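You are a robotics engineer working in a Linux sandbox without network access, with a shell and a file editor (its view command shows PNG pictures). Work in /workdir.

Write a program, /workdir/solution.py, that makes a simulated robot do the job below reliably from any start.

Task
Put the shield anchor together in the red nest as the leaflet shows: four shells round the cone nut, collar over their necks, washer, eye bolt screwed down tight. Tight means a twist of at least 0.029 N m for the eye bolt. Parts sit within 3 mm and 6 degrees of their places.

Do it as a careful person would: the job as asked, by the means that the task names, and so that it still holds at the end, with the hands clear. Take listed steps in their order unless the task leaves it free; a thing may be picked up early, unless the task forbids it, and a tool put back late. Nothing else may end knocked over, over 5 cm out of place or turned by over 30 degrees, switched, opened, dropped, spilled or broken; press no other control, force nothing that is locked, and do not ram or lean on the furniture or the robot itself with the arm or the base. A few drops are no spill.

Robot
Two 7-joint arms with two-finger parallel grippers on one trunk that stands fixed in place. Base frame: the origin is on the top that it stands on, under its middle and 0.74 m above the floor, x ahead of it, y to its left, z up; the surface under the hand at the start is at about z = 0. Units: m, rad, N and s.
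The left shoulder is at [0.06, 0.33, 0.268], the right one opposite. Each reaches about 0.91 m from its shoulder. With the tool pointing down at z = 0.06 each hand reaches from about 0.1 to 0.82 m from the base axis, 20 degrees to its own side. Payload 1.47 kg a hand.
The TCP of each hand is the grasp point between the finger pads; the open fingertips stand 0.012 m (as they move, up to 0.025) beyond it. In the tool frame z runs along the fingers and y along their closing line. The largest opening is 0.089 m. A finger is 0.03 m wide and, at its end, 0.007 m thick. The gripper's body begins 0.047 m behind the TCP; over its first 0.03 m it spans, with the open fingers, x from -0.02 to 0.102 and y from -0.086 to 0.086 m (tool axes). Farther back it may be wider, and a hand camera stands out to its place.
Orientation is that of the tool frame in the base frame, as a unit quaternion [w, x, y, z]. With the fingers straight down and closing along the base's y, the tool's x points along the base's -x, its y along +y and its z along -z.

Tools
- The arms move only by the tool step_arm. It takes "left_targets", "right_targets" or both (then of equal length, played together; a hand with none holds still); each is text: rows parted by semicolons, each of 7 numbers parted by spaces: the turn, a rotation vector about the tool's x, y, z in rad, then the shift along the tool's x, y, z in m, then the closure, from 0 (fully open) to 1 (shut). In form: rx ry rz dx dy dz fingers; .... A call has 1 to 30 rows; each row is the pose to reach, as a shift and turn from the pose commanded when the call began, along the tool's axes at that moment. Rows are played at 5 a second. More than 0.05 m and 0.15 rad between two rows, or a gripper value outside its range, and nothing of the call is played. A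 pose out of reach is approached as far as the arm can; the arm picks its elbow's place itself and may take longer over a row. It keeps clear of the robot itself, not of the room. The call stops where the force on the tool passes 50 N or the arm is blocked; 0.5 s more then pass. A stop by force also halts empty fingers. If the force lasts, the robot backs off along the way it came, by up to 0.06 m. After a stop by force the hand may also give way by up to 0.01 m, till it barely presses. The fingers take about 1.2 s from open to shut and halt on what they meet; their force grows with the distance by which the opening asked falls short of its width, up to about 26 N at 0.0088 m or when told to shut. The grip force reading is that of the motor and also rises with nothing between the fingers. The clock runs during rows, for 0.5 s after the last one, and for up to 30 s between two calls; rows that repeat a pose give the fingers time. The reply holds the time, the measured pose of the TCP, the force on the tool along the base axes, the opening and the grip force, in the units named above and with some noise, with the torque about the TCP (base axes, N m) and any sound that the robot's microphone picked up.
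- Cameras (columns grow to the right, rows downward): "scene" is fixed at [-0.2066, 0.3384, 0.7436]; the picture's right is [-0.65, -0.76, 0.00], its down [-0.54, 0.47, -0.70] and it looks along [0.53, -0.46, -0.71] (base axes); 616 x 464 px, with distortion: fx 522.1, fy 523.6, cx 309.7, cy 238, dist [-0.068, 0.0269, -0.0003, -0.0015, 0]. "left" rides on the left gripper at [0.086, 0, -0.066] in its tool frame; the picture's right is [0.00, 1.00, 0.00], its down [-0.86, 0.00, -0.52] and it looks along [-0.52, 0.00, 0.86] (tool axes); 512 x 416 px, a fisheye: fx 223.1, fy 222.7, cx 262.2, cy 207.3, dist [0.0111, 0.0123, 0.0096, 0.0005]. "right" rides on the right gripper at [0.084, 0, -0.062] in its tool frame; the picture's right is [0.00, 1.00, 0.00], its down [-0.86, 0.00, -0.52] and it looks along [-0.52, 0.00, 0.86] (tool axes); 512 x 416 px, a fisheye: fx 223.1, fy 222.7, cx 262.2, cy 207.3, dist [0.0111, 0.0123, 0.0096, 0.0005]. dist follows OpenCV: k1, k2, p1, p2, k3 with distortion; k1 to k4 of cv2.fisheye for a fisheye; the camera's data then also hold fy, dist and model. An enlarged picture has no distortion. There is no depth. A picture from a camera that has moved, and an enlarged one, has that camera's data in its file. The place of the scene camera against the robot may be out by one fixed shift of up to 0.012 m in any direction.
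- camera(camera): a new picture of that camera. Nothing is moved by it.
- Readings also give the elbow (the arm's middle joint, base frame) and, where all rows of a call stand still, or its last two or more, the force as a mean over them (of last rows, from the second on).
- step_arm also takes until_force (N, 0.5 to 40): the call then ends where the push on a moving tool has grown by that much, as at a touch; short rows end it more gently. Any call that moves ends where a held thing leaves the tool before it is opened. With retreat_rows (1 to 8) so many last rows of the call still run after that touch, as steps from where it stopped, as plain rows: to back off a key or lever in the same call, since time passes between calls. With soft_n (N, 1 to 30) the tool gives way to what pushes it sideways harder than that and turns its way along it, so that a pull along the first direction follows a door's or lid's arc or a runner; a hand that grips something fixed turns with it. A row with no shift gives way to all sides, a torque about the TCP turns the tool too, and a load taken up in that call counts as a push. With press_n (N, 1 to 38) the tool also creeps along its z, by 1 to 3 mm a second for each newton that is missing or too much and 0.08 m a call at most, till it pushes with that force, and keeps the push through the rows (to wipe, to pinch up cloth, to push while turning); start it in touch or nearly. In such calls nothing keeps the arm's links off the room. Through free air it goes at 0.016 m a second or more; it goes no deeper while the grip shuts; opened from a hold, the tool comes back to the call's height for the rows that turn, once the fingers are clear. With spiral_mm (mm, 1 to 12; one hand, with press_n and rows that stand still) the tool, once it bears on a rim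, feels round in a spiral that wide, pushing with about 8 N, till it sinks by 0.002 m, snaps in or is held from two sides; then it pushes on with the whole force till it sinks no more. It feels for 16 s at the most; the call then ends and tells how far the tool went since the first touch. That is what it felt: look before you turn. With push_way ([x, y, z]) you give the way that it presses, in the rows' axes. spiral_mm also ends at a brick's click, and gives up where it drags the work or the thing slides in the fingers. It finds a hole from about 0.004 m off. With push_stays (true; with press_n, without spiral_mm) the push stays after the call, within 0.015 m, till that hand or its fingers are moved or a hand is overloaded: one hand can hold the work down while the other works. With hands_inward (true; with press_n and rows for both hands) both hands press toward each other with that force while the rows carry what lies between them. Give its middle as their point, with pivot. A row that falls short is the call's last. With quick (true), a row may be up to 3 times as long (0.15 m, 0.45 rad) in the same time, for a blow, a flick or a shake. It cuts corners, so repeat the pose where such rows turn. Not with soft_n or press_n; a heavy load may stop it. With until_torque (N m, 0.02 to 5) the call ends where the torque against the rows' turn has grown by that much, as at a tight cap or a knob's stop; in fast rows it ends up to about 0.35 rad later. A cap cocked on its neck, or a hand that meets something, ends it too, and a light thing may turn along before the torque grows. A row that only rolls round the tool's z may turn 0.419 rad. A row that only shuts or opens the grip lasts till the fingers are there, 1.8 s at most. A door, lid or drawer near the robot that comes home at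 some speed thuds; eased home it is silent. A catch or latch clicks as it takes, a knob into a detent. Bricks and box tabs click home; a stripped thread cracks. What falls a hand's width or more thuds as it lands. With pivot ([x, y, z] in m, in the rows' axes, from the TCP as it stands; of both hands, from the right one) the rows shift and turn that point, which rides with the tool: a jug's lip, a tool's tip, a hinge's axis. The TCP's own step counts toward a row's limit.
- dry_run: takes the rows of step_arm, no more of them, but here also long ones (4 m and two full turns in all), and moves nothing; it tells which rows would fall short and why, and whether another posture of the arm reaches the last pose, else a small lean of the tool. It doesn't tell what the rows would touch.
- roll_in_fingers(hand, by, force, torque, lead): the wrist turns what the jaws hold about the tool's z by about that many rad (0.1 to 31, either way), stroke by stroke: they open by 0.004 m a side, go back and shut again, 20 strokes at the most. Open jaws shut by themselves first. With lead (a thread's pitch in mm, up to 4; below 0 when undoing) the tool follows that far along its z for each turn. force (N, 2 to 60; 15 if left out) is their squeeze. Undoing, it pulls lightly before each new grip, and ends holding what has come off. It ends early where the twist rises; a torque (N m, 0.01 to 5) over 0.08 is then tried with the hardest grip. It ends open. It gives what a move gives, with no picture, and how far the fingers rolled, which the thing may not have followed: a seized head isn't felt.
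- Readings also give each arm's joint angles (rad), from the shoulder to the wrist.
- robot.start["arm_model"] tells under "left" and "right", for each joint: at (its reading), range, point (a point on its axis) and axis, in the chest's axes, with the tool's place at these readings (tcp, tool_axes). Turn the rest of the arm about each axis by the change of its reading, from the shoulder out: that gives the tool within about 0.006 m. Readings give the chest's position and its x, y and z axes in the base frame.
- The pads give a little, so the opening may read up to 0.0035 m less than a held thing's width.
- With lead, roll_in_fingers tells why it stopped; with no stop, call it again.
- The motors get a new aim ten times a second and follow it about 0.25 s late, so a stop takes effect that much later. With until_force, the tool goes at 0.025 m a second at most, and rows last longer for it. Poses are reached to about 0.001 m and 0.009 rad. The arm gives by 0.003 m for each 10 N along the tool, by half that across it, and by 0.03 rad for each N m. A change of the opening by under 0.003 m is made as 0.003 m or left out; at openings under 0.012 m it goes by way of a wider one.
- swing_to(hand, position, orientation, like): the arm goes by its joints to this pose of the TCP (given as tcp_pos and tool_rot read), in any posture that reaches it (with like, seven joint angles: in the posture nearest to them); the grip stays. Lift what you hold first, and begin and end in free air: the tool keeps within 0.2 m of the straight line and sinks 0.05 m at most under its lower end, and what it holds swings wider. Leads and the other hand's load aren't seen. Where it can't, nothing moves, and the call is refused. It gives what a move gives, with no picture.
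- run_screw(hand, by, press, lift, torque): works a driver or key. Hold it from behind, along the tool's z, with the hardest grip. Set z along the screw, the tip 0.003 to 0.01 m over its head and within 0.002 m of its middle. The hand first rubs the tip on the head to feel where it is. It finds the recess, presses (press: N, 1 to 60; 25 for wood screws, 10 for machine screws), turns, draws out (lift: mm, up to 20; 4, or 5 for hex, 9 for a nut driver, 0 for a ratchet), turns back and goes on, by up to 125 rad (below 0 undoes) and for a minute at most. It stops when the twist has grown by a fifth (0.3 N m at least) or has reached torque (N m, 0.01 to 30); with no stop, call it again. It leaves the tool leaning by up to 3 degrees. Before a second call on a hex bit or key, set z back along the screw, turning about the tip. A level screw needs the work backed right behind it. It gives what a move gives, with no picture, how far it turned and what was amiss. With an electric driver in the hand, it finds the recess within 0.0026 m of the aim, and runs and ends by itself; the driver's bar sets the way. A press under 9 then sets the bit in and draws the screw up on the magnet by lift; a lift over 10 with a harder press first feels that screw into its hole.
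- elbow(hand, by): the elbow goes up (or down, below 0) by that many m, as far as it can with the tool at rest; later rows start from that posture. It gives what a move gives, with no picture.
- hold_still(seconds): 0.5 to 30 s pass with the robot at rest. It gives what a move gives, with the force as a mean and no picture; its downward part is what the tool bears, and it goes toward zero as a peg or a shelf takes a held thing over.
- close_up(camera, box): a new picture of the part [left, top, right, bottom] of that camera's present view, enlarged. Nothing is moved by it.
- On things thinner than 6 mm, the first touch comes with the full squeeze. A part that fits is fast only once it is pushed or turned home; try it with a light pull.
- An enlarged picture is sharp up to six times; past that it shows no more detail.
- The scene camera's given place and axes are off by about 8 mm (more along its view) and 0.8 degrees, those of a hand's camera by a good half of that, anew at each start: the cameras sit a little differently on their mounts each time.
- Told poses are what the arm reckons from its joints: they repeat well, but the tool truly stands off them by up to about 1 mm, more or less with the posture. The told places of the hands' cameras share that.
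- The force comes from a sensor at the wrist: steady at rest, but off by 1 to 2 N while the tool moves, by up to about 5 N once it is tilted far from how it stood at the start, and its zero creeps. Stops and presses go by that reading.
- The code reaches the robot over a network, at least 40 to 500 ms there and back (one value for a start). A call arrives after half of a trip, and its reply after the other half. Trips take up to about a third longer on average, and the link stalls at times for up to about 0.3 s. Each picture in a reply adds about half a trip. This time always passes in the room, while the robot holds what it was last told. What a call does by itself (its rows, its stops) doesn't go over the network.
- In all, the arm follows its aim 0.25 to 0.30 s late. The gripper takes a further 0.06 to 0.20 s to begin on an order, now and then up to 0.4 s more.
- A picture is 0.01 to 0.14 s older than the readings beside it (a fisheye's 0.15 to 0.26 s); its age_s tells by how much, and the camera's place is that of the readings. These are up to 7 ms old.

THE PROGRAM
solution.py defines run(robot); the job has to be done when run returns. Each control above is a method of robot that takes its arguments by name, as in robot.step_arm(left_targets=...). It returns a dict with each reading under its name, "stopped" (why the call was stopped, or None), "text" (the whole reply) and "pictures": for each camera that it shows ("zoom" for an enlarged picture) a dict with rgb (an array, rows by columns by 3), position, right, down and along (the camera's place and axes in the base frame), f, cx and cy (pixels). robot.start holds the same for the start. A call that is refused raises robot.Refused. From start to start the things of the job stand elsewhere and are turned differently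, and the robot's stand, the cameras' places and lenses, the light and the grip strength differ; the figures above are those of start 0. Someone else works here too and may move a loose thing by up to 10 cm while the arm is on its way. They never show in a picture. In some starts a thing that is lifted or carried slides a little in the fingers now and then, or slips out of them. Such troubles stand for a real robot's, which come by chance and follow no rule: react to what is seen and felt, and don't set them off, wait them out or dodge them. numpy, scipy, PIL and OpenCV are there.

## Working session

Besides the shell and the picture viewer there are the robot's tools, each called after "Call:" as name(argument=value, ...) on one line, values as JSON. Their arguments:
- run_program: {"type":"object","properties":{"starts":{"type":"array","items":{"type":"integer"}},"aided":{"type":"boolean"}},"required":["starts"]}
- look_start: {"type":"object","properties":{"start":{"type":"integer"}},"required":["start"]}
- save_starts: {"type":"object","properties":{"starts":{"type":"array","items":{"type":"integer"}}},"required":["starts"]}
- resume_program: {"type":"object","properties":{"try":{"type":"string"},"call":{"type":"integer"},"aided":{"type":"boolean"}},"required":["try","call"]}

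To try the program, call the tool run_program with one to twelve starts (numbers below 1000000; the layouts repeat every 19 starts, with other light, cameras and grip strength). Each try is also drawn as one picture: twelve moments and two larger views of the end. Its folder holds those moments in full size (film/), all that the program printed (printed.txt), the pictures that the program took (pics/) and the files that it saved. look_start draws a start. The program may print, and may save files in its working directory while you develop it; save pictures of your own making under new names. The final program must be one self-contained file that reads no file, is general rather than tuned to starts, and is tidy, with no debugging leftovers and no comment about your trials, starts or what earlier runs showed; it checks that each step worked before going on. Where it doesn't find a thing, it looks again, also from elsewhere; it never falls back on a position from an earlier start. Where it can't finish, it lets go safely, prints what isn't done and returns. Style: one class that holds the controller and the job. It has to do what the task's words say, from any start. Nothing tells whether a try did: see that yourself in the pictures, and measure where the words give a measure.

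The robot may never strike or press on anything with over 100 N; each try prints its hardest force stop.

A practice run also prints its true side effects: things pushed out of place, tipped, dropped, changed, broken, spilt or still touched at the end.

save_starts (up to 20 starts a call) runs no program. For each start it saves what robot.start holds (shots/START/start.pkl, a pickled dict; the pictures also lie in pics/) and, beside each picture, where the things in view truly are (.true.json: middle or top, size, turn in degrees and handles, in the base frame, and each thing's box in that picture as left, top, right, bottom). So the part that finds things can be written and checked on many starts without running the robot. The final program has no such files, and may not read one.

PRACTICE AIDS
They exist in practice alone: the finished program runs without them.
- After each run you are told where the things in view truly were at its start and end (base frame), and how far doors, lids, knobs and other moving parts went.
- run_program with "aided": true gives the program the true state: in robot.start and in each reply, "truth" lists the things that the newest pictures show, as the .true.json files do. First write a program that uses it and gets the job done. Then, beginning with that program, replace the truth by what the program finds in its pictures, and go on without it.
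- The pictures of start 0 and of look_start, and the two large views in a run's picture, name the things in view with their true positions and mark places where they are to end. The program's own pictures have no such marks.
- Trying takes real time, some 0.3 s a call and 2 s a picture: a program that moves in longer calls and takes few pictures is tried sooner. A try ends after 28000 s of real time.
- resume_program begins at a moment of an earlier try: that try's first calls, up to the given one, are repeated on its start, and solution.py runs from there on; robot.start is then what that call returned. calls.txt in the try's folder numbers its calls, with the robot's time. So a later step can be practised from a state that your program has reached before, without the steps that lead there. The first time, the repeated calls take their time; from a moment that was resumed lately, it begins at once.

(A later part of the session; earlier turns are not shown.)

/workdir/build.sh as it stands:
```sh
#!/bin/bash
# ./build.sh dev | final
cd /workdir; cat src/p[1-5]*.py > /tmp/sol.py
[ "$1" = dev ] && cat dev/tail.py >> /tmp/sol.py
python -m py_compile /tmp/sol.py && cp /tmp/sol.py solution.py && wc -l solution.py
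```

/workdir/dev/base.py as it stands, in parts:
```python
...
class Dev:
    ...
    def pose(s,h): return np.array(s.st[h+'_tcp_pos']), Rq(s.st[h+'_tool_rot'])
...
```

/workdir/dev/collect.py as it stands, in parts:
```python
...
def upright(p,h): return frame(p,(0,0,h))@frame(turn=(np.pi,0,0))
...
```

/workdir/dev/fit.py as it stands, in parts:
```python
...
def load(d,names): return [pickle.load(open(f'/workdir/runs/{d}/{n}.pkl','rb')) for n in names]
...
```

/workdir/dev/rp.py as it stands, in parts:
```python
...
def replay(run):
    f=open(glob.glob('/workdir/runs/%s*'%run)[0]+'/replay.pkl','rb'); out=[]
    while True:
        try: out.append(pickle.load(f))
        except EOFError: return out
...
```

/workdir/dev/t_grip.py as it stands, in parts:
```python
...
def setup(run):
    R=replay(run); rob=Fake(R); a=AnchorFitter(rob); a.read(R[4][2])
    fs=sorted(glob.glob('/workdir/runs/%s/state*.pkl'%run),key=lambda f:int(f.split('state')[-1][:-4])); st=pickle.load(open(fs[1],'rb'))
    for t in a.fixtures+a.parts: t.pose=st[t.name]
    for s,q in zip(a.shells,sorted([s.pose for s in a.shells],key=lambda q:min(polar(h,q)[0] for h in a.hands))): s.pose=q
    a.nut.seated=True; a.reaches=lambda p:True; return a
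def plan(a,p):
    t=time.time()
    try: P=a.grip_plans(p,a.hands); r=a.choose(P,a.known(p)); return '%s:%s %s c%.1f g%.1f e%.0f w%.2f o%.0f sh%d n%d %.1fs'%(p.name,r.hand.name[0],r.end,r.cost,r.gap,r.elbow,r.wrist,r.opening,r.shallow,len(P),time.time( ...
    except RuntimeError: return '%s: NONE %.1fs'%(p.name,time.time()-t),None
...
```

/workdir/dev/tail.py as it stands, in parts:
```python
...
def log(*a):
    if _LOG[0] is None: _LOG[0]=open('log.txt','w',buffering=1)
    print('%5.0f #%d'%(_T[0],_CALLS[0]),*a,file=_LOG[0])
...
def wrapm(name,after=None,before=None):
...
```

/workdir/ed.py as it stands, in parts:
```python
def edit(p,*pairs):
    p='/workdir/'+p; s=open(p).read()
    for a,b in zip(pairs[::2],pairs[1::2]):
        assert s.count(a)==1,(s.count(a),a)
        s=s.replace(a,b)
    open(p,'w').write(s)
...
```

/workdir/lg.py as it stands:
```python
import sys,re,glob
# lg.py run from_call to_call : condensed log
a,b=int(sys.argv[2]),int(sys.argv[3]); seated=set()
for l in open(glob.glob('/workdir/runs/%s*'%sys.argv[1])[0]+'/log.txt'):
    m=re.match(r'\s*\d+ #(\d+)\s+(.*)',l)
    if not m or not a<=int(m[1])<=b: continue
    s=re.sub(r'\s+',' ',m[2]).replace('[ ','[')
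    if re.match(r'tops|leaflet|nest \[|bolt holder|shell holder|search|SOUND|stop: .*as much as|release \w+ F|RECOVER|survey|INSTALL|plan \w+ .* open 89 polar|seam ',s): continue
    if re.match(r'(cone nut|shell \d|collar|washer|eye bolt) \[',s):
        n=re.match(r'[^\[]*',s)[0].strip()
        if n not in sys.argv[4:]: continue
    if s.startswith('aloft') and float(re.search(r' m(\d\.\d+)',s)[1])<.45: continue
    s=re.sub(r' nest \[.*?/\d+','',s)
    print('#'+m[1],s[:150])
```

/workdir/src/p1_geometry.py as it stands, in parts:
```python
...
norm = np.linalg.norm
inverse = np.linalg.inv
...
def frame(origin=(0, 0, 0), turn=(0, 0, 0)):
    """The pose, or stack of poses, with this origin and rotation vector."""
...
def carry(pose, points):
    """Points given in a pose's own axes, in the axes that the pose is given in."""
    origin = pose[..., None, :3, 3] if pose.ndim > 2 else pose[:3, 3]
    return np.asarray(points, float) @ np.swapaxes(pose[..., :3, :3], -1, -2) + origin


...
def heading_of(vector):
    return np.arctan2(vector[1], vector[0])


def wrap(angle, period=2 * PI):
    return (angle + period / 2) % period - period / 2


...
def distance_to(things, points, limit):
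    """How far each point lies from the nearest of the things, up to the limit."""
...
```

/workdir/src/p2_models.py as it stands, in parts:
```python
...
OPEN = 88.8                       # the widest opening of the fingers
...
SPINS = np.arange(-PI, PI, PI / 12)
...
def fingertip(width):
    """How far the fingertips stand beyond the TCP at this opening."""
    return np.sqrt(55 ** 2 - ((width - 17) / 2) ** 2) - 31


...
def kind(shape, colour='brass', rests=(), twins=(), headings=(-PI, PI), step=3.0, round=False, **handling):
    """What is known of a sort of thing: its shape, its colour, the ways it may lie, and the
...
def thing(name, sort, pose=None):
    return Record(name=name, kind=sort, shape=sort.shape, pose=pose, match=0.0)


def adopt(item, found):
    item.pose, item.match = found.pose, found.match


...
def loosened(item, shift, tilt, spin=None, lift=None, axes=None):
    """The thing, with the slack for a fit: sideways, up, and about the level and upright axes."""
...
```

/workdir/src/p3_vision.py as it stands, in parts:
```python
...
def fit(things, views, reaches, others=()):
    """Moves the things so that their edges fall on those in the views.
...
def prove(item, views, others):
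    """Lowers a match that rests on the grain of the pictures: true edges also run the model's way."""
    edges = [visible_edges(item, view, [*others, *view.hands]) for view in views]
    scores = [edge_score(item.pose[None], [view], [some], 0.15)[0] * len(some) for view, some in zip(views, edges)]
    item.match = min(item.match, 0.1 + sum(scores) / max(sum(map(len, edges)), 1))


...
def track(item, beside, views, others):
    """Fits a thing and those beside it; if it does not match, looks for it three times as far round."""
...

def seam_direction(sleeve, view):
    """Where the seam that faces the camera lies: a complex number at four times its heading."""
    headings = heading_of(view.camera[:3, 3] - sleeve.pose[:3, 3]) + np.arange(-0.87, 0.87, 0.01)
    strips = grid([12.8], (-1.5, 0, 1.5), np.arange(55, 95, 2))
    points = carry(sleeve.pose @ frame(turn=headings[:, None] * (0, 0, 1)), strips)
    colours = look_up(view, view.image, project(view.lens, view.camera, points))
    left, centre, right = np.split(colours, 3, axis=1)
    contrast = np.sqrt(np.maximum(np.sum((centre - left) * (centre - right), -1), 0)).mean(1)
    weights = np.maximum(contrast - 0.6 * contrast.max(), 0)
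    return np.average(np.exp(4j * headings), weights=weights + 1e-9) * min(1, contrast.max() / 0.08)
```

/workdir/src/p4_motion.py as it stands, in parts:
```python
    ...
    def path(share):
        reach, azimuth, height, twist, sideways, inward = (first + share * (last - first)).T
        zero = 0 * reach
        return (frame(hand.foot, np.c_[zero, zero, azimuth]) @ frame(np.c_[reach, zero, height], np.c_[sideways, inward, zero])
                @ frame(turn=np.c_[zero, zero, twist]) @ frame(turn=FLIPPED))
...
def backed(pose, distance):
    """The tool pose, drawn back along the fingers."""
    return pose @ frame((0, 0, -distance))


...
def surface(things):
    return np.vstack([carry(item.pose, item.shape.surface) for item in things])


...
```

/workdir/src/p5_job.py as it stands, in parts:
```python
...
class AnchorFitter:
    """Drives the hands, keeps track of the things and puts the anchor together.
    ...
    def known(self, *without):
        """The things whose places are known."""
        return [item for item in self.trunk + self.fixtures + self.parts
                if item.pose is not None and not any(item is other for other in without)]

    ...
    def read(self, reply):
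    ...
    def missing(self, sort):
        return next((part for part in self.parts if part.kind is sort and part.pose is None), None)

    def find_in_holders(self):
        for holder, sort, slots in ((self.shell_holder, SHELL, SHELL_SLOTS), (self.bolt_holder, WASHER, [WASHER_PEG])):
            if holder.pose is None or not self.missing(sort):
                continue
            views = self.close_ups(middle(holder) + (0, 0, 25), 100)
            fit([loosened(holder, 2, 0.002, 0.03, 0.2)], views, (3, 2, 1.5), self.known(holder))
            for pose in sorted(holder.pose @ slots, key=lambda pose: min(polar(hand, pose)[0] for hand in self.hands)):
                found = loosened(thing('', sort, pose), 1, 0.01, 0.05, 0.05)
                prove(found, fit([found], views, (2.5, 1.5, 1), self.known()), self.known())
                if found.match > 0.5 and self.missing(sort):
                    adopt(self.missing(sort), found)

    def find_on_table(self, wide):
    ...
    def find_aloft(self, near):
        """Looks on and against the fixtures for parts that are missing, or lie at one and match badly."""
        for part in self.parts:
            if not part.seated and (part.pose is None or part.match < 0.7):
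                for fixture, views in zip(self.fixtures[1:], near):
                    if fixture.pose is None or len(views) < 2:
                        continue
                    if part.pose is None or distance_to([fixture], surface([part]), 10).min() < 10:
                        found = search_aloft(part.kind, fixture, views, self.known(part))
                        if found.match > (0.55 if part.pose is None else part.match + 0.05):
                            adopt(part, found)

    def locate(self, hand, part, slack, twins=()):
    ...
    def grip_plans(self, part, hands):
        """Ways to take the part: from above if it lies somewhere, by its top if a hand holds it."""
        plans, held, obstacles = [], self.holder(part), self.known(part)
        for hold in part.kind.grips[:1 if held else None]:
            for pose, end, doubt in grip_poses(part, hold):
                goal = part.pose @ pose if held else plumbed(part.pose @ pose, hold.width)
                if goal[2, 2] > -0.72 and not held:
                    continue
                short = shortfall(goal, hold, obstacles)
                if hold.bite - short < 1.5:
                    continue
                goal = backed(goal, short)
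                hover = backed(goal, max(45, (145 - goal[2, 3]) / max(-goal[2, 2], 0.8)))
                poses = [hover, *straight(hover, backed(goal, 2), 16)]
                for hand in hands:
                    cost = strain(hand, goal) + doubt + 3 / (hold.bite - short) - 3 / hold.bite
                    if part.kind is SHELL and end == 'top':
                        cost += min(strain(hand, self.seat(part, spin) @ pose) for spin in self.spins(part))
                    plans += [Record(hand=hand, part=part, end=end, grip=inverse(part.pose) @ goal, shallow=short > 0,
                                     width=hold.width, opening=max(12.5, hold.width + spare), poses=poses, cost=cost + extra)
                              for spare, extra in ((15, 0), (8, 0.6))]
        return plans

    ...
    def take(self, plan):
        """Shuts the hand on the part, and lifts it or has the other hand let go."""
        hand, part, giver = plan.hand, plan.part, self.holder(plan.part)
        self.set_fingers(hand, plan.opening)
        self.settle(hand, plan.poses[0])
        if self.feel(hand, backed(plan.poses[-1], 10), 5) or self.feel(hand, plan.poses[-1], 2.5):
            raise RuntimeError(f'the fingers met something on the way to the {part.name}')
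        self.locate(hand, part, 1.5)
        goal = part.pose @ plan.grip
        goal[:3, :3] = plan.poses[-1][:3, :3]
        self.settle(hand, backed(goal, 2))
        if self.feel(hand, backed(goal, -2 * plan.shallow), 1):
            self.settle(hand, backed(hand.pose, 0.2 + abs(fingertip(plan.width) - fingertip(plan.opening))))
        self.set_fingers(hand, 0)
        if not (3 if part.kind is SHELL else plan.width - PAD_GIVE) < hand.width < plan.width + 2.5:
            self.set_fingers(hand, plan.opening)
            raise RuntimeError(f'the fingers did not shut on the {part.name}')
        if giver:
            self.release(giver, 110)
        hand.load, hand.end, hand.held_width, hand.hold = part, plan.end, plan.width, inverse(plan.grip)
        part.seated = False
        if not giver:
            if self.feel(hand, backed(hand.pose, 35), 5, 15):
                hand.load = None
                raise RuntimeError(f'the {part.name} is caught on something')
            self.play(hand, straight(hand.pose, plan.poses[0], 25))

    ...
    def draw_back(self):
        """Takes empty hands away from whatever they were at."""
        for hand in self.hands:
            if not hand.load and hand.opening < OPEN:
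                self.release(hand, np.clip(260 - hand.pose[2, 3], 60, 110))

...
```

```bash
cd /workdir && cat > /tmp/e2.py <<'E'
import sys; sys.path.insert(0,'/workdir')
from ed import *
P='src/p5_job.py'
edit(P,
 "grip=inverse(part.pose) @ goal, shallow=short > 0,", "grip=backed(pose, short), shallow=short > 0,",
 '''        goal = part.pose @ plan.grip
        goal[:3, :3] = plan.poses[-1][:3, :3]
''', '''        tip = (0, 0, fingertip(plan.width))
        goal = frame(carry(part.pose @ plan.grip, tip) - carry(plan.poses[-1], tip)) @ plan.poses[-1]
''',
 '''                found = loosened(thing('', sort, pose), 1, 0.01, 0.05, 0.05)
                prove(found, fit([found], views, (2.5, 1.5, 1), self.known()), self.known())
                if found.match > 0.5 and self.missing(sort):
                    adopt(self.missing(sort), found)
''', '''                upright, askew = (loosened(thing('', sort, pose), 0.8, 0.012, 0.06, 0.05) for _ in range(2))
                prove(upright, fit([upright], views, (2.5, 1.5, 1), self.known()), self.known())
                if upright.match <= 0.5:
                    track(askew, [], views, self.known())
                if self.missing(sort) and (upright.match > 0.5 or askew.match > 0.65):
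                    adopt(self.missing(sort), upright if upright.match > 0.5 else askew)
''',
 '''                        if found.match > (0.55 if part.pose is None else part.match + 0.05):
                            adopt(part, found)
''', '''                        least = 0.53 if part.pose is None else part.match + 0.05
                        if found.match > least and has_room(found, self.known(part)):
                            adopt(part, found)
''')
edit('src/p3_vision.py', 'def seam_direction(', '''def has_room(item, others):
    """Whether the thing can be where it seems to be: not sunk in the table or in another thing."""
    sunk = distance_to(others, carry(item.pose, item.kind.body), 0) < -1
    return sunk.mean() < 0.15 and surface([item])[:, 2].min() > -5


def seam_direction(''')
E
python /tmp/e2.py && ./build.sh dev; cd dev; cat t_twin.py; sed -i 's/a.reaches=lambda p:True/a.rehearse=lambda p:0/' t_grip.py; python t_grip.py 025_start3 025_start4 025_start13 026_start2 026_start5 026_start14 026_start16 026_start17 026_start9
```

```text
1746 solution.py
from cases import *
G=code(); globals().update({k:v for k,v in G.items() if not k.startswith('__')})
for run in sys.argv[1:]:
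  for tag,k,item,views,others in cases(G,run):
    if item.name=='COLLAR' and (tag=='track' or item.match>.44) or item.name=='SHELL' and item.match>.7 and abs(item.pose[2,2])<.5:
        out=[]; c=item.kind.middle
        for turn in [(0,0,0),*item.kind.twins]:
            t=loosened(thing('',item.kind,item.pose@frame(c,turn)@frame(-c)),1.5,.1); v=fit([t],views,(2,1.5,1,.8),others); m=t.match; prove(t,v,others); out.append('%.2f/%.2f'%(m,t.match))
        print(run[4:],tag,k,item.name,'%.2f'%item.match,'z%+.1f'%item.pose[2,2],*out)
025_start3 | collar:l top c0.2 g26.6 e325 w0.52 o41 sh0 n672 0.9s | washer:r top c0.9 g8.4 e355 w0.55 o45 sh0 n672 1.7s | eye bolt:r side c0.6 g29.7 e344 w0.50 o30 sh0 n992 0.8s
025_start4 | collar:l top c0.6 g11.9 e306 w0.68 o41 sh0 n672 2.4s | washer:l top c0.7 g8.4 e311 w0.74 o45 sh0 n672 1.8s | eye bolt:r side c0.7 g14.6 e428 w0.74 o30 sh0 n1056 0.9s
025_start13 | shell 1:l top c1.6 g30.0 e435 w1.22 o20 sh0 n24 0.3s | shell 4:r top c2.9 g30.0 e314 w0.83 o20 sh0 n24 0.1s | collar:r bottom c0.7 g14.2 e319 w0.99 o41 sh0 n96 0.7s | washer:r top c1.5 g7.2 e352 w0.92 o45 sh0 n672 2.0s | eye bolt:r side c0.5 g15.8 e319 w0.67 o30 sh0 n1080 1.1s
026_start2 | collar:l top c0.2 g30.0 e313 w0.50 o41 sh0 n672 0.8s | washer:r top c0.6 g8.4 e320 w0.47 o45 sh0 n672 2.0s | eye bolt:r side c1.8 g11.0 e331 w0.63 o30 sh0 n1216 1.6s
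026_start5 | shell 4:r top c1.2 g30.0 e315 w0.97 o20 sh0 n24 0.1s | collar:r top c0.2 g30.0 e325 w0.53 o41 sh0 n672 0.8s | washer:r top c0.7 g8.4 e302 w0.48 o45 sh0 n672 1.4s | eye bolt:l side c2.3 g8.7 e295 w0.81 o30 sh1 n624 2.2s
026_start14 | collar:l top c0.2 g30.0 e305 w0.49 o41 sh0 n672 0.8s | washer:l top c0.7 g8.4 e296 w0.76 o45 sh0 n672 1.9s | eye bolt:l side c0.5 g22.7 e435 w0.58 o30 sh0 n992 0.9s
026_start16 | collar:r top c0.3 g30.0 e301 w0.57 o41 sh0 n672 0.7s | washer:r top c0.7 g8.4 e353 w0.50 o45 sh0 n672 1.6s | eye bolt:l side c0.7 g19.0 e337 w0.55 o30 sh0 n824 0.7s
026_start17 | collar:r top c1.3 g5.4 e308 w0.51 o41 sh0 n672 4.6s | washer:l top c0.6 g8.3 e303 w0.57 o45 sh0 n672 1.9s | eye bolt:r side c0.6 g12.0 e318 w0.58 o30 sh0 n992 0.9s
026_start9 | collar:r top c0.3 g30.0 e310 w0.47 o41 sh0 n672 0.6s | washer:l top c0.6 g8.4 e297 w0.70 o45 sh0 n672 1.6s | eye bolt:l side c1.0 g8.9 e302 w1.01 o30 sh1 n928 1.1s
```

```bash
cd /workdir && cat > dev/hooks_resume.py <<'E'
def main(robot):
    import glob
    from types import SimpleNamespace
    sys.path.insert(0,'/workdir/dev')
    now=robot.start
    for run,call in RESUME:
        f=open('/workdir/runs/%s/replay.pkl'%run,'rb'); first=pickle.load(f)[2]
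        for k in range(call):
            r=pickle.load(f)[2]
            if 'left_tcp_pos' in r: last=r
        if norm(np.subtract(last['left_joint angles'],now['left_joint angles']))+norm(np.subtract(last['right_joint angles'],now['right_joint angles']))<.03 and abs(last['t']-now['t'])<20: break
    else: raise Exception('no such resume %s'%now['t'])
    first['pictures']={k:dict(p,rgb=cv2.imdecode(p['rgb'],1)) for k,p in first['pictures'].items()}
    robot.start=first; a=AnchorFitter(robot); a.read(now); log('RESUMED',run,call)
    n=max(k for k in [int(p.split('state')[-1][:-4]) for p in glob.glob('/workdir/runs/%s/state*.pkl'%run)] if k<=call)
    st=pickle.load(open('/workdir/runs/%s/state%d.pkl'%(run,n),'rb'))
    a.nest.pose=st['nest']
    for h in a.hands: h.mount=st[h.name]; h.calibrated=True; h.opening=h.width if h.width<88 else OPEN
    for p in a.parts:
        q=st[p.name]
        if q is not None and norm(q[:2,3]-a.nest.pose[:2,3])<5:
            p.pose=q; p.seated=True; p.match=.8; p.spin=min(SPINS[::6],key=lambda s:abs(wrap(heading_of(q[:,0])-heading_of(a.nest.pose[:,0])-s)))
    def save(s,*k): pickle.dump({t.name:t.pose for t in a.fixtures+a.parts}|{h.name:h.mount for h in a.hands},open('state%d.pkl'%_CALLS[0],'wb'))
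    wrapm('persist',None,save)
    a.draw_back(); a.run()
RESUME=[('026_start5',468),('026_start17',330),('026_start3',601),('026_start2',180),('026_start9',298),('026_start13',447),('026_start16',506)]
E
cp dev/hooks_resume.py dev/hooks.py; for a in "5 468" "17 330" "3 601" "2 180" "9 298" "13 447" "16 506"; do set -- $a; echo $1; sed -n "$(($2-1)),$(($2+1))p" runs/026_start$1/calls.txt; done
```

```text
5
467 895.9 s swing_to
468 899.8 s step_arm
469 905.4 s step_arm
17
329 545.1 s step_arm
330 549.8 s step_arm
331 553.4 s step_arm
3
600 1114.1 s step_arm
601 1118.9 s step_arm
602 1122.7 s step_arm
2
179 321.2 s step_arm
180 324.9 s step_arm
181 329.6 s step_arm
9
297 497.0 s step_arm
298 501.6 s step_arm
299 502.4 s step_arm
13
446 724.3 s step_arm
447 725.1 s step_arm
448 729.8 s step_arm
16
505 1097.6 s step_arm
506 1100.5 s step_arm
507 1105.4 s step_arm
```

```bash
cd /workdir && sed -i "s/abs(last\['t'\]-now\['t'\])<20/abs(last['t']-now['t'])<8/" dev/hooks_resume.py && cp dev/hooks_resume.py dev/hooks.py && ./build.sh dev
```

```text
1746 solution.py
```

Call:
resume_program(try="026_start5", call=468)

```text
start 5: the program ran to its end; ended at 2879 s after 978 calls; force stops 0; side effects: pressed on wallx+ with the arm or base; picture: runs/027_start5/film.png
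truly, at the start (base frame, m): cone nut middle [0.322, -0.385, 0.011], turned 117.0 degrees; shield shell middle [0.359, 0.106, 0.06], turned -170.0 degrees; shield shell middle [0.369, 0.042, 0.06], turned -170.0 degrees; shield shell middle [0.426, 0.117, 0.06], turned -170.0 degrees; shield shell middle [0.436, 0.054, 0.06], turned -170.0 degrees; shield collar middle [0.236, 0.07, 0.006], turned -127.0 degrees; thick washer middle [0.315, -0.261, 0.025], turned -107.0 degrees; eye bolt middle [0.299, -0.145, 0.018], turned 175.0 degrees; shield anchor leaflet middle [0.611, 0.003, 0.133], turned -93.0 degrees; shell holder middle [0.397, 0.08, 0.019], turned -80.0 degrees; eye bolt holder middle [0.359, -0.239, 0.029], turned -107.0 degrees
truly, at the end (base frame, m): cone nut middle [0.315, -0.005, 0.03], turned -106.0 degrees; shield shell middle [0.475, 0.242, 0.003], turned 136.0 degrees; shield shell middle [0.315, -0.014, 0.063], turned -92.0 degrees; shield shell middle [0.515, -0.244, 0.003], turned -138.0 degrees; shield shell middle [0.306, -0.004, 0.063], turned 179.0 degrees; shield collar middle [0.236, 0.07, 0.006], turned -127.0 degrees; thick washer middle [0.315, -0.261, 0.025], turned -107.0 degrees; eye bolt middle [0.299, -0.145, 0.018], turned 175.0 degrees; shell holder middle [0.395, 0.079, 0.019], turned -82.0 degrees; shield anchor leaflet middle [0.611, 0.003, 0.133], turned -93.0 degrees; eye bolt holder middle [0.359, -0.239, 0.029], turned -107.0 degrees
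Trying again, since the shell 3 slipped out of the left hand.
Trying again, since the shell 3 does not go in.
Trying again, since the shell 3 does not go in.
Trying again, since the shell 3 slipped out of the right hand.
Trying again, since the shell 3 is not where it was.
Trying again, since the shell 3 is not where it was.
Trying again, since the fingers did not shut on the shell 3.
Trying again, since the fingers did not shut on the shell 3.
Trying again, since the fingers did not shut on the shell 3.
Trying again, since the shell 3 slipped out of the right hand.
Trying again, since the left arm was stopped: stopped in row 4 (left hand): the arm was blocked (upper arm on something outside); the commanded pose is now the measured one.
Stopped, since the shell 3 gives trouble again and again. Not done: put in the shell 3, put in the shell 4, put in the collar, put in the washer, put in the eye bolt, screw the eye bolt down tight
The hands are not clear, since the left arm was stopped: stopped in row 5 (left hand): the arm was blocked (upper arm on something outside); the commanded pose is now the measured one.
t=2878 real=3021 cpu=685
```

```bash
cd /workdir; python lg.py 027_start5 0 3000 "shell 2" "shell 3" "shell 4" | cut -c1-165 | head -190
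```

```text
#0 RESUMED 026_start5 468
#38 shell 2 [448. 54.5 14.7] tilt(-4.3 0.4 +1) hd-171 m0.79/0
#38 shell 3 [513.4 147.1 14. ] tilt(-2.9 -87.0 +0) hd-93 m0.78/0
#38 shell 4 [332.5 111.8 29. ] tilt(-78.8 0.4 +0) hd180 m0.64/0
#41 plan left cost 0.22 gap 30.0 elbow 319 wrist 0.80 open 20 top polar [464.3 -36.5 123.5 -44.5 -0. 0. ]
#45 locate shell 2 [446.1 57.6 14.6] tilt(-4.1 -0.2 +1) hd-173 m0.77/277 [9]
#46 plan left cost 0.17 gap 30.0 elbow 295 wrist 0.80 open 20 top polar [461.6 -36.4 123.5 -46.5 -0. 0. ]
#53 locate shell 2 [445.9 57.1 14.6] tilt(-3.9 0.4 +1) hd-172 m0.67/250 [10]
#60 took shell 2 top left w4.8
#61 plan left cost 0.47 gap 30.0 elbow 306 wrist 0.81 open 0 polar [415.6 -53.7 136.1 -36.3 -0. 0. ]
#67 sight shell 2 [302. -8.2 63.3] tilt(-1.2 0.7 +1) hd179 m0.86/411 slid [-0.6 4.2 2.6 0.7 0.9 -0.5] [11]
#75 release left [313.6 -4.9 29.1] tilt(0.0 0.3 +1) hd-180 m0.86/411 F [0.3 -0.2 0.4]
#80 sight shell 2 [314.1 -4.7 18.3] tilt(0.1 0.2 +1) hd179 m0.90/252 [12]
#83 NO PLAN
#83 DRAG shell 3
#84 plan right cost 4.33 gap 3.0 elbow 309 wrist 0.69 open 0 polar [611. 47.6 29.3 42.4 -12.7 -11.6]
#88 locate shell 3 [513.3 147.6 13.4] tilt(-3.4 -86.6 +0) hd-93 m0.72/309 [13]
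#94 touched; to go [1.2 -0.8 -5.2] tcp z 29.6
#143 aloft SHELL shell holder 6 [475.2 166.6 14.6] tilt(-4.5 -85.5 +0) hd-94 m0.80/864 [20]
#143 aloft SHELL shell holder 6 [245. 128.5 5.1] tilt(75.7 -2.7 +0) hd-3 m0.59/972 [21]
#143 aloft BOLT bolt holder 4 [300.7 -138.3 16.2] tilt(4.3 84.1 +0) hd86 m0.74/782 [22]
#143 shell 2 [314.1 -4.7 18.3] tilt(0.1 0.2 +1) hd179 m0.90/252
#143 shell 3 [475.2 166.6 14.6] tilt(-4.5 -85.5 +0) hd-94 m0.80/0
#143 shell 4 [244.6 115.2 -7.4] tilt(82.7 4.8 +0) hd5 m0.58/0
#146 plan left cost 2.85 gap 6.9 elbow 318 wrist 0.65 open 32 side polar [449.3 -22. 28.8 -72.5 8.9 2.7]
#150 locate shell 3 [474.7 166.1 14.1] tilt(-4.4 -85.5 +0) hd-94 m0.88/309 [23]
#151 plan left cost 2.88 gap 7.2 elbow 301 wrist 0.67 open 32 side polar [449.3 -22. 28.8 -72.5 7.9 3.5]
#159 locate shell 3 [474.6 166.2 14.1] tilt(-4.3 -85.6 +0) hd-94 m0.86/318 [24]
#163 touched; to go [-0.5 0.5 -2.3] tcp z 27.2
#168 TROUBLE in play : the shell 3 slipped out of the left hand 
#217 aloft SHELL shell holder 6 [337.6 112.3 7.6] tilt(-79.5 -0.0 +0) hd-180 m0.82/1061 [32]
#217 aloft BOLT bolt holder 4 [300.6 -138.1 15.9] tilt(4.4 84.4 +0) hd86 m0.74/784 [33]
#217 shell 2 [314.1 -4.7 18.3] tilt(0.1 0.2 +1) hd179 m0.90/252
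#217 shell 3 [498.8 162.5 13.1] tilt(-20.1 -69.9 +0) hd-110 m0.72/0
#217 shell 4 [337.6 112.3 7.6] tilt(-79.5 -0.0 +0) hd-180 m0.82/0
#220 plan left cost 1.98 gap 3.1 elbow 325 wrist 0.55 open 32 side polar [470.3 -25.8 26.7 -84.3 -0. 0. ]
#224 locate shell 3 [498. 162.7 13.9] tilt(-19.9 -70.1 +0) hd-110 m0.82/310 [34]
#225 plan left cost 1.65 gap 3.3 elbow 300 wrist 0.55 open 32 side polar [470. -25.8 26.4 -84.1 -0. 0. ]
#231 locate shell 3 [498. 162.5 13.7] tilt(-20.0 -70.0 +0) hd-110 m0.75/329 [35]
#235 touched; to go [-1.3 -0. -2.9] tcp z 25.2
#241 took shell 3 side left w6.0
#242 plan left cost 0.90 gap 30.0 elbow 404 wrist 0.84 open 0 polar [364.1 -15.6 200. -96.2 -89.5 9.6]
#244 plan right cost 0.47 gap 14.7 elbow 309 wrist 1.29 open 20 top polar [539.9 55.7 270.5 1.1 -0. -0. ]
#249 locate shell 3 [353.9 113.1 159.3] tilt(5.8 8.7 +1) hd-34 m0.65/405 [36]
#250 plan right cost 1.68 gap 16.3 elbow 260 wrist 1.20 open 20 top polar [553.4 55.5 268. 0.5 0. -3.8]
#257 locate shell 3 [353. 112.3 159.7] tilt(6.2 9.2 +1) hd-35 m0.62/407 [37]
#262 release left [353. 112.2 159.7] tilt(6.2 9.3 +1) hd-35 m0.72/0 F [-0.1 -0.9 0. ]
#264 took shell 3 top right w4.4
#268 plan right cost 0.56 gap 23.7 elbow 304 wrist 0.61 open 0 polar [420.3 51.1 137.1 38.9 9. -11.2]
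#274 sight shell 3 [329.8 5.1 60.2] tilt(0.2 -3.7 +1) hd2 m0.63/384 slid [1.2 10.6 -0.1 3.9 0.1 1.5] [38]
#282 touched; to go [-0.5 -1. -5.9] tcp z 143.5
#286 sight shell 3 [330.3 -14.2 65.1] tilt(-0.2 5.3 +1) hd-6 m0.64/338 slid [0.8 -8.9 4.5 -5.4 -0.5 -5.8] [39]
#294 touched; to go [-0.3 -0.5 -10.7] tcp z 144.2
#298 sight shell 3 [330.2 -5.1 61.5] tilt(-0.4 1.2 +1) hd-1 m0.67/370 slid [0.2 0.3 0.4 -1.2 -0.5 -0.8] [40]
#306 touched; to go [-1.1 -0.8 -11.1] tcp z 144.1
#307 TROUBLE in put_in : the shell 3 does not go in 
#309 plan right cost 0.76 gap 23.0 elbow 310 wrist 0.61 open 0 polar [415.9 50.6 133. 44.4 12.3 -11.7]
#314 sight shell 3 [330. -5.1 61.8] tilt(-0.4 1.1 +1) hd-0 m0.66/383 slid [0.6 0.7 1.3 -1.1 -0.5 0.2] [41]
#322 touched; to go [-0.6 0.1 -12.8] tcp z 144.3
#326 sight shell 3 [329.6 -5.8 60.4] tilt(-0.5 1.7 +1) hd-1 m0.62/389 slid [0.9 -1.1 -0.5 -1.8 -0.8 -0.7] [42]
#334 touched; to go [-0.3 -0.8 -12.3] tcp z 144.0
#338 sight shell 3 [332.1 -5.5 62.1] tilt(-1.2 0.2 +1) hd1 m0.60/355 slid [2.1 0.1 1.2 0.1 -1.1 1.3] [43]
#346 touched; to go [-1. 0.5 -13.6] tcp z 144.0
#347 TROUBLE in put_in : the shell 3 does not go in 
#347 PUT DOWN
#349 plan right cost 3.48 gap 30.0 elbow 312 wrist 0.73 open 0 polar [411.1 18.4 72.9 90. -34.4 -0. ]
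#352 release right [472.2 -274.6 3.1] tilt(-17.7 49.3 +1) hd112 m0.60/355 F [0.4 0.7 2.6]
#402 aloft SHELL shell holder 6 [257.4 114.9 -6.6] tilt(78.8 -0.0 +0) hd-0 m0.75/1160 [52]
#402 aloft BOLT bolt holder 4 [300.7 -138.3 16.3] tilt(4.3 84.1 +0) hd86 m0.74/782 [53]
#402 shell 2 [316.6 -4.2 18.2] tilt(-0.0 0.0 +1) hd178 m0.71/473
#402 shell 3 [498.9 -288.6 -6.7] tilt(-7.6 82.3 +0) hd98 m0.96/355
#402 shell 4 [257.4 114.9 -6.6] tilt(78.8 -0.0 +0) hd-0 m0.75/0
#405 plan right cost 1.31 gap 10.9 elbow 325 wrist 0.51 open 32 side polar [441. 10.6 26.7 87. -0. -0. ]
#409 locate shell 3 [497.8 -288.4 -6.4] tilt(-7.4 82.6 +0) hd97 m0.97/218 [54]
#410 plan right cost 1.11 gap 11.5 elbow 320 wrist 0.51 open 32 side polar [440.2 10.6 26.7 86.8 -0. -0. ]
#418 locate shell 3 [497.8 -289.1 -6.5] tilt(-7.4 82.5 +0) hd97 m0.91/224 [55]
#422 touched; to go [0.3 -0. -2.4] tcp z 25.1
#428 stop: stopped in row 4 (right hand): the held thing left the tool; the commanded pose is now the measured one
#428 TROUBLE in play : the shell 3 slipped out of the right hand 
#475 aloft SHELL shell holder 6 [253.2 125.1 11. ] tilt(78.5 -0.5 +0) hd-1 m0.55/1037 [60]
#475 aloft SHELL bolt holder 4 [484.9 -210.4 -6.1] tilt(42.0 -48.0 +0) hd-48 m0.82/854 [61]
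#475 aloft BOLT bolt holder 4 [300.8 -138. 16.3] tilt(4.3 84.1 +0) hd86 m0.68/790 [62]
#475 shell 2 [316.6 -4.2 18.2] tilt(-0.0 0.0 +1) hd178 m0.71/473
#475 shell 3 [244.4 115.5 -7.5] tilt(82.8 4.8 +0) hd5 m0.61/355
#475 shell 4 [484.9 -210.4 -6.1] tilt(42.0 -48.0 +0) hd-48 m0.82/0
#478 plan right cost 0.35 gap 28.8 elbow 291 wrist 0.73 open 32 side polar [500.1 63.4 26.6 -58.6 -0. 0. ]
#482 locate shell 3 [257. 114.8 -9.7] tilt(81.3 -0.6 +0) hd-1 m0.80/126 [63]
#483 plan right cost 2.01 gap 19.0 elbow 268 wrist 0.70 open 32 side polar [492.4 64.5 26.4 -64.4 -0. 0. ]
#491 locate shell 3 [256.9 114.7 -10.2] tilt(80.6 -0.5 +0) hd-1 m0.65/137 [64]
#495 touched; to go [-0.2 -0.1 -2.9] tcp z 24.9
#501 took shell 3 side right w16.8
#502 plan right cost 1.40 gap 30.0 elbow 304 wrist 0.50 open 0 polar [262.9 20.2 200. 62.9 80.1 -41. ]
#505 plan left cost 1.55 gap 14.5 elbow 327 wrist 1.43 open 20 top polar [521.1 -59.9 292.2 -126.5 5.5 7.4]
#511 locate shell 3 [341.8 -105.9 184.7] tilt(-20.8 -6.9 +1) hd-141 m0.59/357 [65]
#512 plan left cost 2.31 gap 27.2 elbow 256 wrist 1.28 open 20 top polar [512. -62.5 283.3 10.1 21.7 -3.4]
#517 locate shell 3 [330.8 -90.9 165.1] tilt(-2.2 -17.5 +1) hd-150 m0.61/471 [66]
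#518 plan left cost 3.54 gap 9.9 elbow 255 wrist 1.28 open 20 top polar [528. -60.5 268.8 0.7 11. -0.3]
#522 TROUBLE in locate : the shell 3 is not where it was [67]
#527 plan right cost 1.00 gap 30.0 elbow 412 wrist 1.62 open 0 polar [316.2 18. 200. 93.7 89.8 5.8]
#529 plan left cost 2.87 gap 9.9 elbow 295 wrist 1.38 open 20 top polar [529.1 -60.6 268. 28.7 9.8 5. ]
#534 locate shell 3 [290.3 -102. 164. ] tilt(9.2 -12.3 +1) hd4 m0.50/452 [68]
#535 plan left cost 2.30 gap 13.2 elbow 283 wrist 1.35 open 20 top polar [523.6 -60.7 269.2 -24.9 -8.2 2.4]
#539 locate shell 3 [309.1 -94.3 158.7] tilt(3.7 -18.3 +1) hd6 m0.52/454 [69]
#540 plan left cost 3.75 gap 2.1 elbow 282 wrist 1.44 open 20 top polar [530.4 -60. 263. -24.4 -0.1 4.7]
#544 locate shell 3 [304.1 -76.4 146.1] tilt(5.3 -16.0 +1) hd2 m0.59/298 [70]
#545 plan left cost 5.77 gap 7.7 elbow 255 wrist 1.58 open 20 top polar [509.4 -58.9 250.2 150.2 3.7 16.5]
#550 TROUBLE in locate : the shell 3 is not where it was [71]
#551 PUT DOWN
#555 plan right cost 1.20 gap 30.0 elbow 359 wrist 0.57 open 0 polar [439.3 78.2 43. -90. 18.3 0. ]
#559 release right [82.4 109. 3.5] tilt(78.9 -11.0 +0) hd-11 m0.61/355 F [0. -0.5 -1.1]
#606 aloft BOLT bolt holder 4 [300.7 -138.4 16.5] tilt(4.3 84.1 +0) hd86 m0.73/782 [76]
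#641 aloft SHELL bolt holder 3 [370.3 -157.8 -0.8] tilt(1.6 -3.3 +1) hd-106 m0.49/568 [77]
#679 shell 2 [316.6 -4.2 18.2] tilt(-0.0 0.0 +1) hd178 m0.71/473
#679 shell 3 [209.6 97.8 15.4] tilt(-80.2 9.8 +0) hd170 m0.87/355
#679 shell 4 [548.7 -277. 13.2] tilt(-42.0 48.0 +0) hd132 m0.82/0
#682 plan right cost 0.44 gap 30.0 elbow 339 wrist 0.53 open 32 side polar [447.1 75.8 26.7 94.4 0. -0. ]
#686 locate shell 3 [207.9 98.4 14.3] tilt(-79.9 10.0 +0) hd170 m0.92/311 [79]
#687 plan right cost 0.31 gap 30.0 elbow 272 wrist 0.53 open 32 side polar [447.1 76. 26.5 94. 0. -0. ]
#695 locate shell 3 [207.3 98.1 14.6] tilt(-80.0 10.0 +0) hd170 m0.86/325 [80]
#699 touched; to go [-0.2 -0.3 -2.6] tcp z 25.1
#705 took shell 3 side right w6.0
#706 plan right cost 0.98 gap 30.0 elbow 383 wrist 0.82 open 0 polar [364.1 15.6 200. 96.2 89.5 9.6]
#708 plan left cost 1.57 gap 14.7 elbow 300 wrist 1.30 open 20 top polar [541.4 -55.6 269.8 -1.3 0. -0. ]
#713 locate shell 3 [362.5 -115.4 146.3] tilt(10.5 -6.9 +1) hd-160 m0.58/303 [81]
#714 plan left cost 4.32 gap 3.8 elbow 266 wrist 1.20 open 20 top polar [560. -55.8 255.3 -13.5 -8.3 -2.3]
#718 locate shell 3 [366.7 -121.9 145.5] tilt(8.5 -4.3 +1) hd-159 m0.59/195 [82]
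#719 plan left cost 2.91 gap 7.1 elbow 276 wrist 1.12 open 20 top polar [561.6 -55.8 255.6 -12.7 -7.9 -5.7]
#726 locate shell 3 [366.8 -119.1 139.9] tilt(10.4 -12.0 +1) hd-156 m0.51/94 [83]
#732 TROUBLE in take : the fingers did not shut on the shell 3 
#736 plan right cost 1.09 gap 30.0 elbow 352 wrist 1.76 open 0 polar [384.6 24.2 200. 87.5 89.9 -3.9]
#738 plan left cost 7.61 gap 4.0 elbow 222 wrist 1.40 open 20 top polar [525.4 -52.7 246.3 166.5 -4.5 2. ]
#743 locate shell 3 [374. -59.1 136.5] tilt(4.2 -12.0 +1) hd-162 m0.50/407 [84]
#744 plan left cost 6.99 gap 4.0 elbow 171 wrist 1.30 open 20 top polar [521.5 -52.9 244.4 161.2 -0.7 -1.4]
#752 locate shell 3 [374.7 -59.4 134.3] tilt(4.2 -10.8 +1) hd-164 m0.55/336 [85]
#758 TROUBLE in take : the fingers did not shut on the shell 3 
#761 plan right cost 1.06 gap 30.0 elbow 367 wrist 1.63 open 0 polar [357.6 25. 200. 72.4 85.8 -27.2]
#763 plan left cost 5.51 gap 2.5 elbow 245 wrist 1.21 open 20 top polar [518.3 -53. 243. 144.9 -2.2 -1.5]
#767 locate shell 3 [376.8 -56.9 131.9] tilt(0.4 -9.9 +1) hd-177 m0.60/372 [86]
#768 plan left cost 8.57 gap 0.8 elbow 221 wrist 1.15 open 20 top polar [511.6 -52.9 240.8 145.8 -2.4 -3.7]
#776 locate shell 3 [374.1 -58.2 133.9] tilt(0.4 -8.9 +1) hd-175 m0.63/356 [87]
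#782 TROUBLE in take : the fingers did not shut on the shell 3 
#783 PUT DOWN
#785 plan right cost 2.02 gap 30.0 elbow 320 wrist 0.59 open 0 polar [488.4 79.4 23.7 -90. -0. 0. ]
#789 touched; to go [0.4 0.2 -7.3] tcp z 28.0
#789 release right [83.6 157.1 17.8] tilt(76.8 -10.0 +0) hd-10 m0.87/355 F [-0.2 -0.4 1.3]
#837 aloft SHELL bolt holder 4 [483.7 -206. 15. ] tilt(42.6 -47.4 +0) hd-47 m0.67/840 [92]
#837 aloft BOLT bolt holder 4 [300.7 -138.1 15.5] tilt(4.3 84.3 +0) hd86 m0.72/788 [93]
#837 shell 2 [316.6 -4.2 18.2] tilt(-0.0 0.0 +1) hd178 m0.71/473
#837 shell 3 [108.4 156.6 15.2] tilt(79.2 -10.8 +0) hd-11 m0.83/355
#837 shell 4 [483.7 -206. 15. ] tilt(42.6 -47.4 +0) hd-47 m0.67/0
#840 plan right cost 0.41 gap 30.0 elbow 282 wrist 0.73 open 32 side polar [488.7 79.6 26.3 -90.4 0. 0. ]
#844 locate shell 3 [109.3 156.6 14.6] tilt(79.0 -11.0 +0) hd-11 m0.90/310 [94]
#845 plan right cost 0.33 gap 30.0 elbow 246 wrist 0.72 open 32 side polar [488.9 79.5 26.8 -90.5 0. 0. ]
#853 locate shell 3 [109.8 156.3 14.7] tilt(79.0 -11.0 +0) hd-11 m0.84/323 [95]
#857 touched; to go [-0.4 -0.7 -1.9] tcp z 24.7
#862 stop: stopped in row 7 (right hand): the held thing left the tool; the commanded pose is now the measured one
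#862 TROUBLE in play : the shell 3 slipped out of the right hand 
#909 aloft SHELL shell holder 6 [498. 28.2 22.8] tilt(6.6 78.8 +0) hd83 m0.45/955 
#909 aloft BOLT bolt holder 4 [300.7 -138.1 15.5] tilt(4.3 84.3 +0) hd86 m0.74/789 [101]
#944 aloft SHELL bolt holder 3 [351.8 -155.7 88. ] tilt(28.2 -6.0 -1) hd-106 m0.55/548 [102]
#944 shell 2 [316.6 -4.2 18.2] tilt(-0.0 0.0 +1) hd178 m0.71/473
#944 shell 3 [109.2 164.7 15.4] tilt(79.7 -10.3 +0) hd-10 m0.82/355
#944 shell 4 [351.8 -155.7 88. ] tilt(28.2 -6.0 -1) hd-106 m0.55/0
#948 plan left cost 0.67 gap 30.0 elbow 436 wrist 0.64 open 32 side polar [192.5 -62.5 26.5 52.3 -0. -0. ]
#951 locate shell 3 [107.7 164.5 14.7] tilt(79.7 -10.2 +0) hd-10 m0.90/309 [103]
#952 plan left cost 0.52 gap 30.0 elbow 440 wrist 0.63 open 32 side polar [192.1 -62.9 26.4 52.7 -0. -0. ]
#960 locate shell 3 [108.2 164.2 14.7] tilt(79.8 -10.2 +0) hd-10 m0.87/335 [104]
#964 touched; to go [-0.5 -0.2 -2.5] tcp z 24.9
#970 took shell 3 side left w6.4
#971 plan left cost 9.96 gap 30.0 elbow 600 wrist 1.40 open 0 polar [384.6 -24.2 200. -87.5 -89.9 -3.9]
#972 stop: stopped in row 4 (left hand): the arm was blocked (upper arm on something outside); the commanded pose is now the measur
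#972 TROUBLE in play : the left arm was stopped: stopped in row 4 (left hand): the arm was blocked (upper arm on something outside); the commanded pose is 
#972 TROUBLE in persist : the shell 3 gives trouble again and again 
#972 PUT DOWN
#973 plan left cost 10.19 gap 30.0 elbow 614 wrist 1.62 open 0 polar [398.1 -11.6 23.7 -90. 0. 0. ]
#975 stop: stopped in row 11 (left hand): the arm was blocked (upper arm on something outside); the commanded pose is now the measu
#975 touched; to go [-0.1 1.3 -99.6] tcp z 120.3
#975 release left [448.8 289.8 104.8] tilt(-11.2 -78.8 +0) hd-101 m0.82/355 F [1.4 -1.5 0. ]
#978 stop: stopped in row 5 (left hand): the arm was blocked (upper arm on something outside); the commanded pose is now the measur
#978 TROUBLE in play : the left arm was stopped: stopped in row 5 (left hand): the arm was blocked (upper arm on something outside); the commanded pose is 
```

```bash
cd /workdir; ls; wc -l src/*.py; cat build.sh
```

```text
__pycache__
build.sh
cases
data
dev
ed.py
lg.py
mont.py
pics
runs
shots
solution.py
src
src_025
src_026
st.py
start0
v
  182 src/p1_geometry.py
  153 src/p2_models.py
  386 src/p3_vision.py
  152 src/p4_motion.py
  773 src/p5_job.py
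 1646 total
#!/bin/bash
# ./build.sh dev | final
cd /workdir; cat src/p[1-5]*.py > /tmp/sol.py
[ "$1" = dev ] && cat dev/tail.py >> /tmp/sol.py
python -m py_compile /tmp/sol.py && cp /tmp/sol.py solution.py && wc -l solution.py
```

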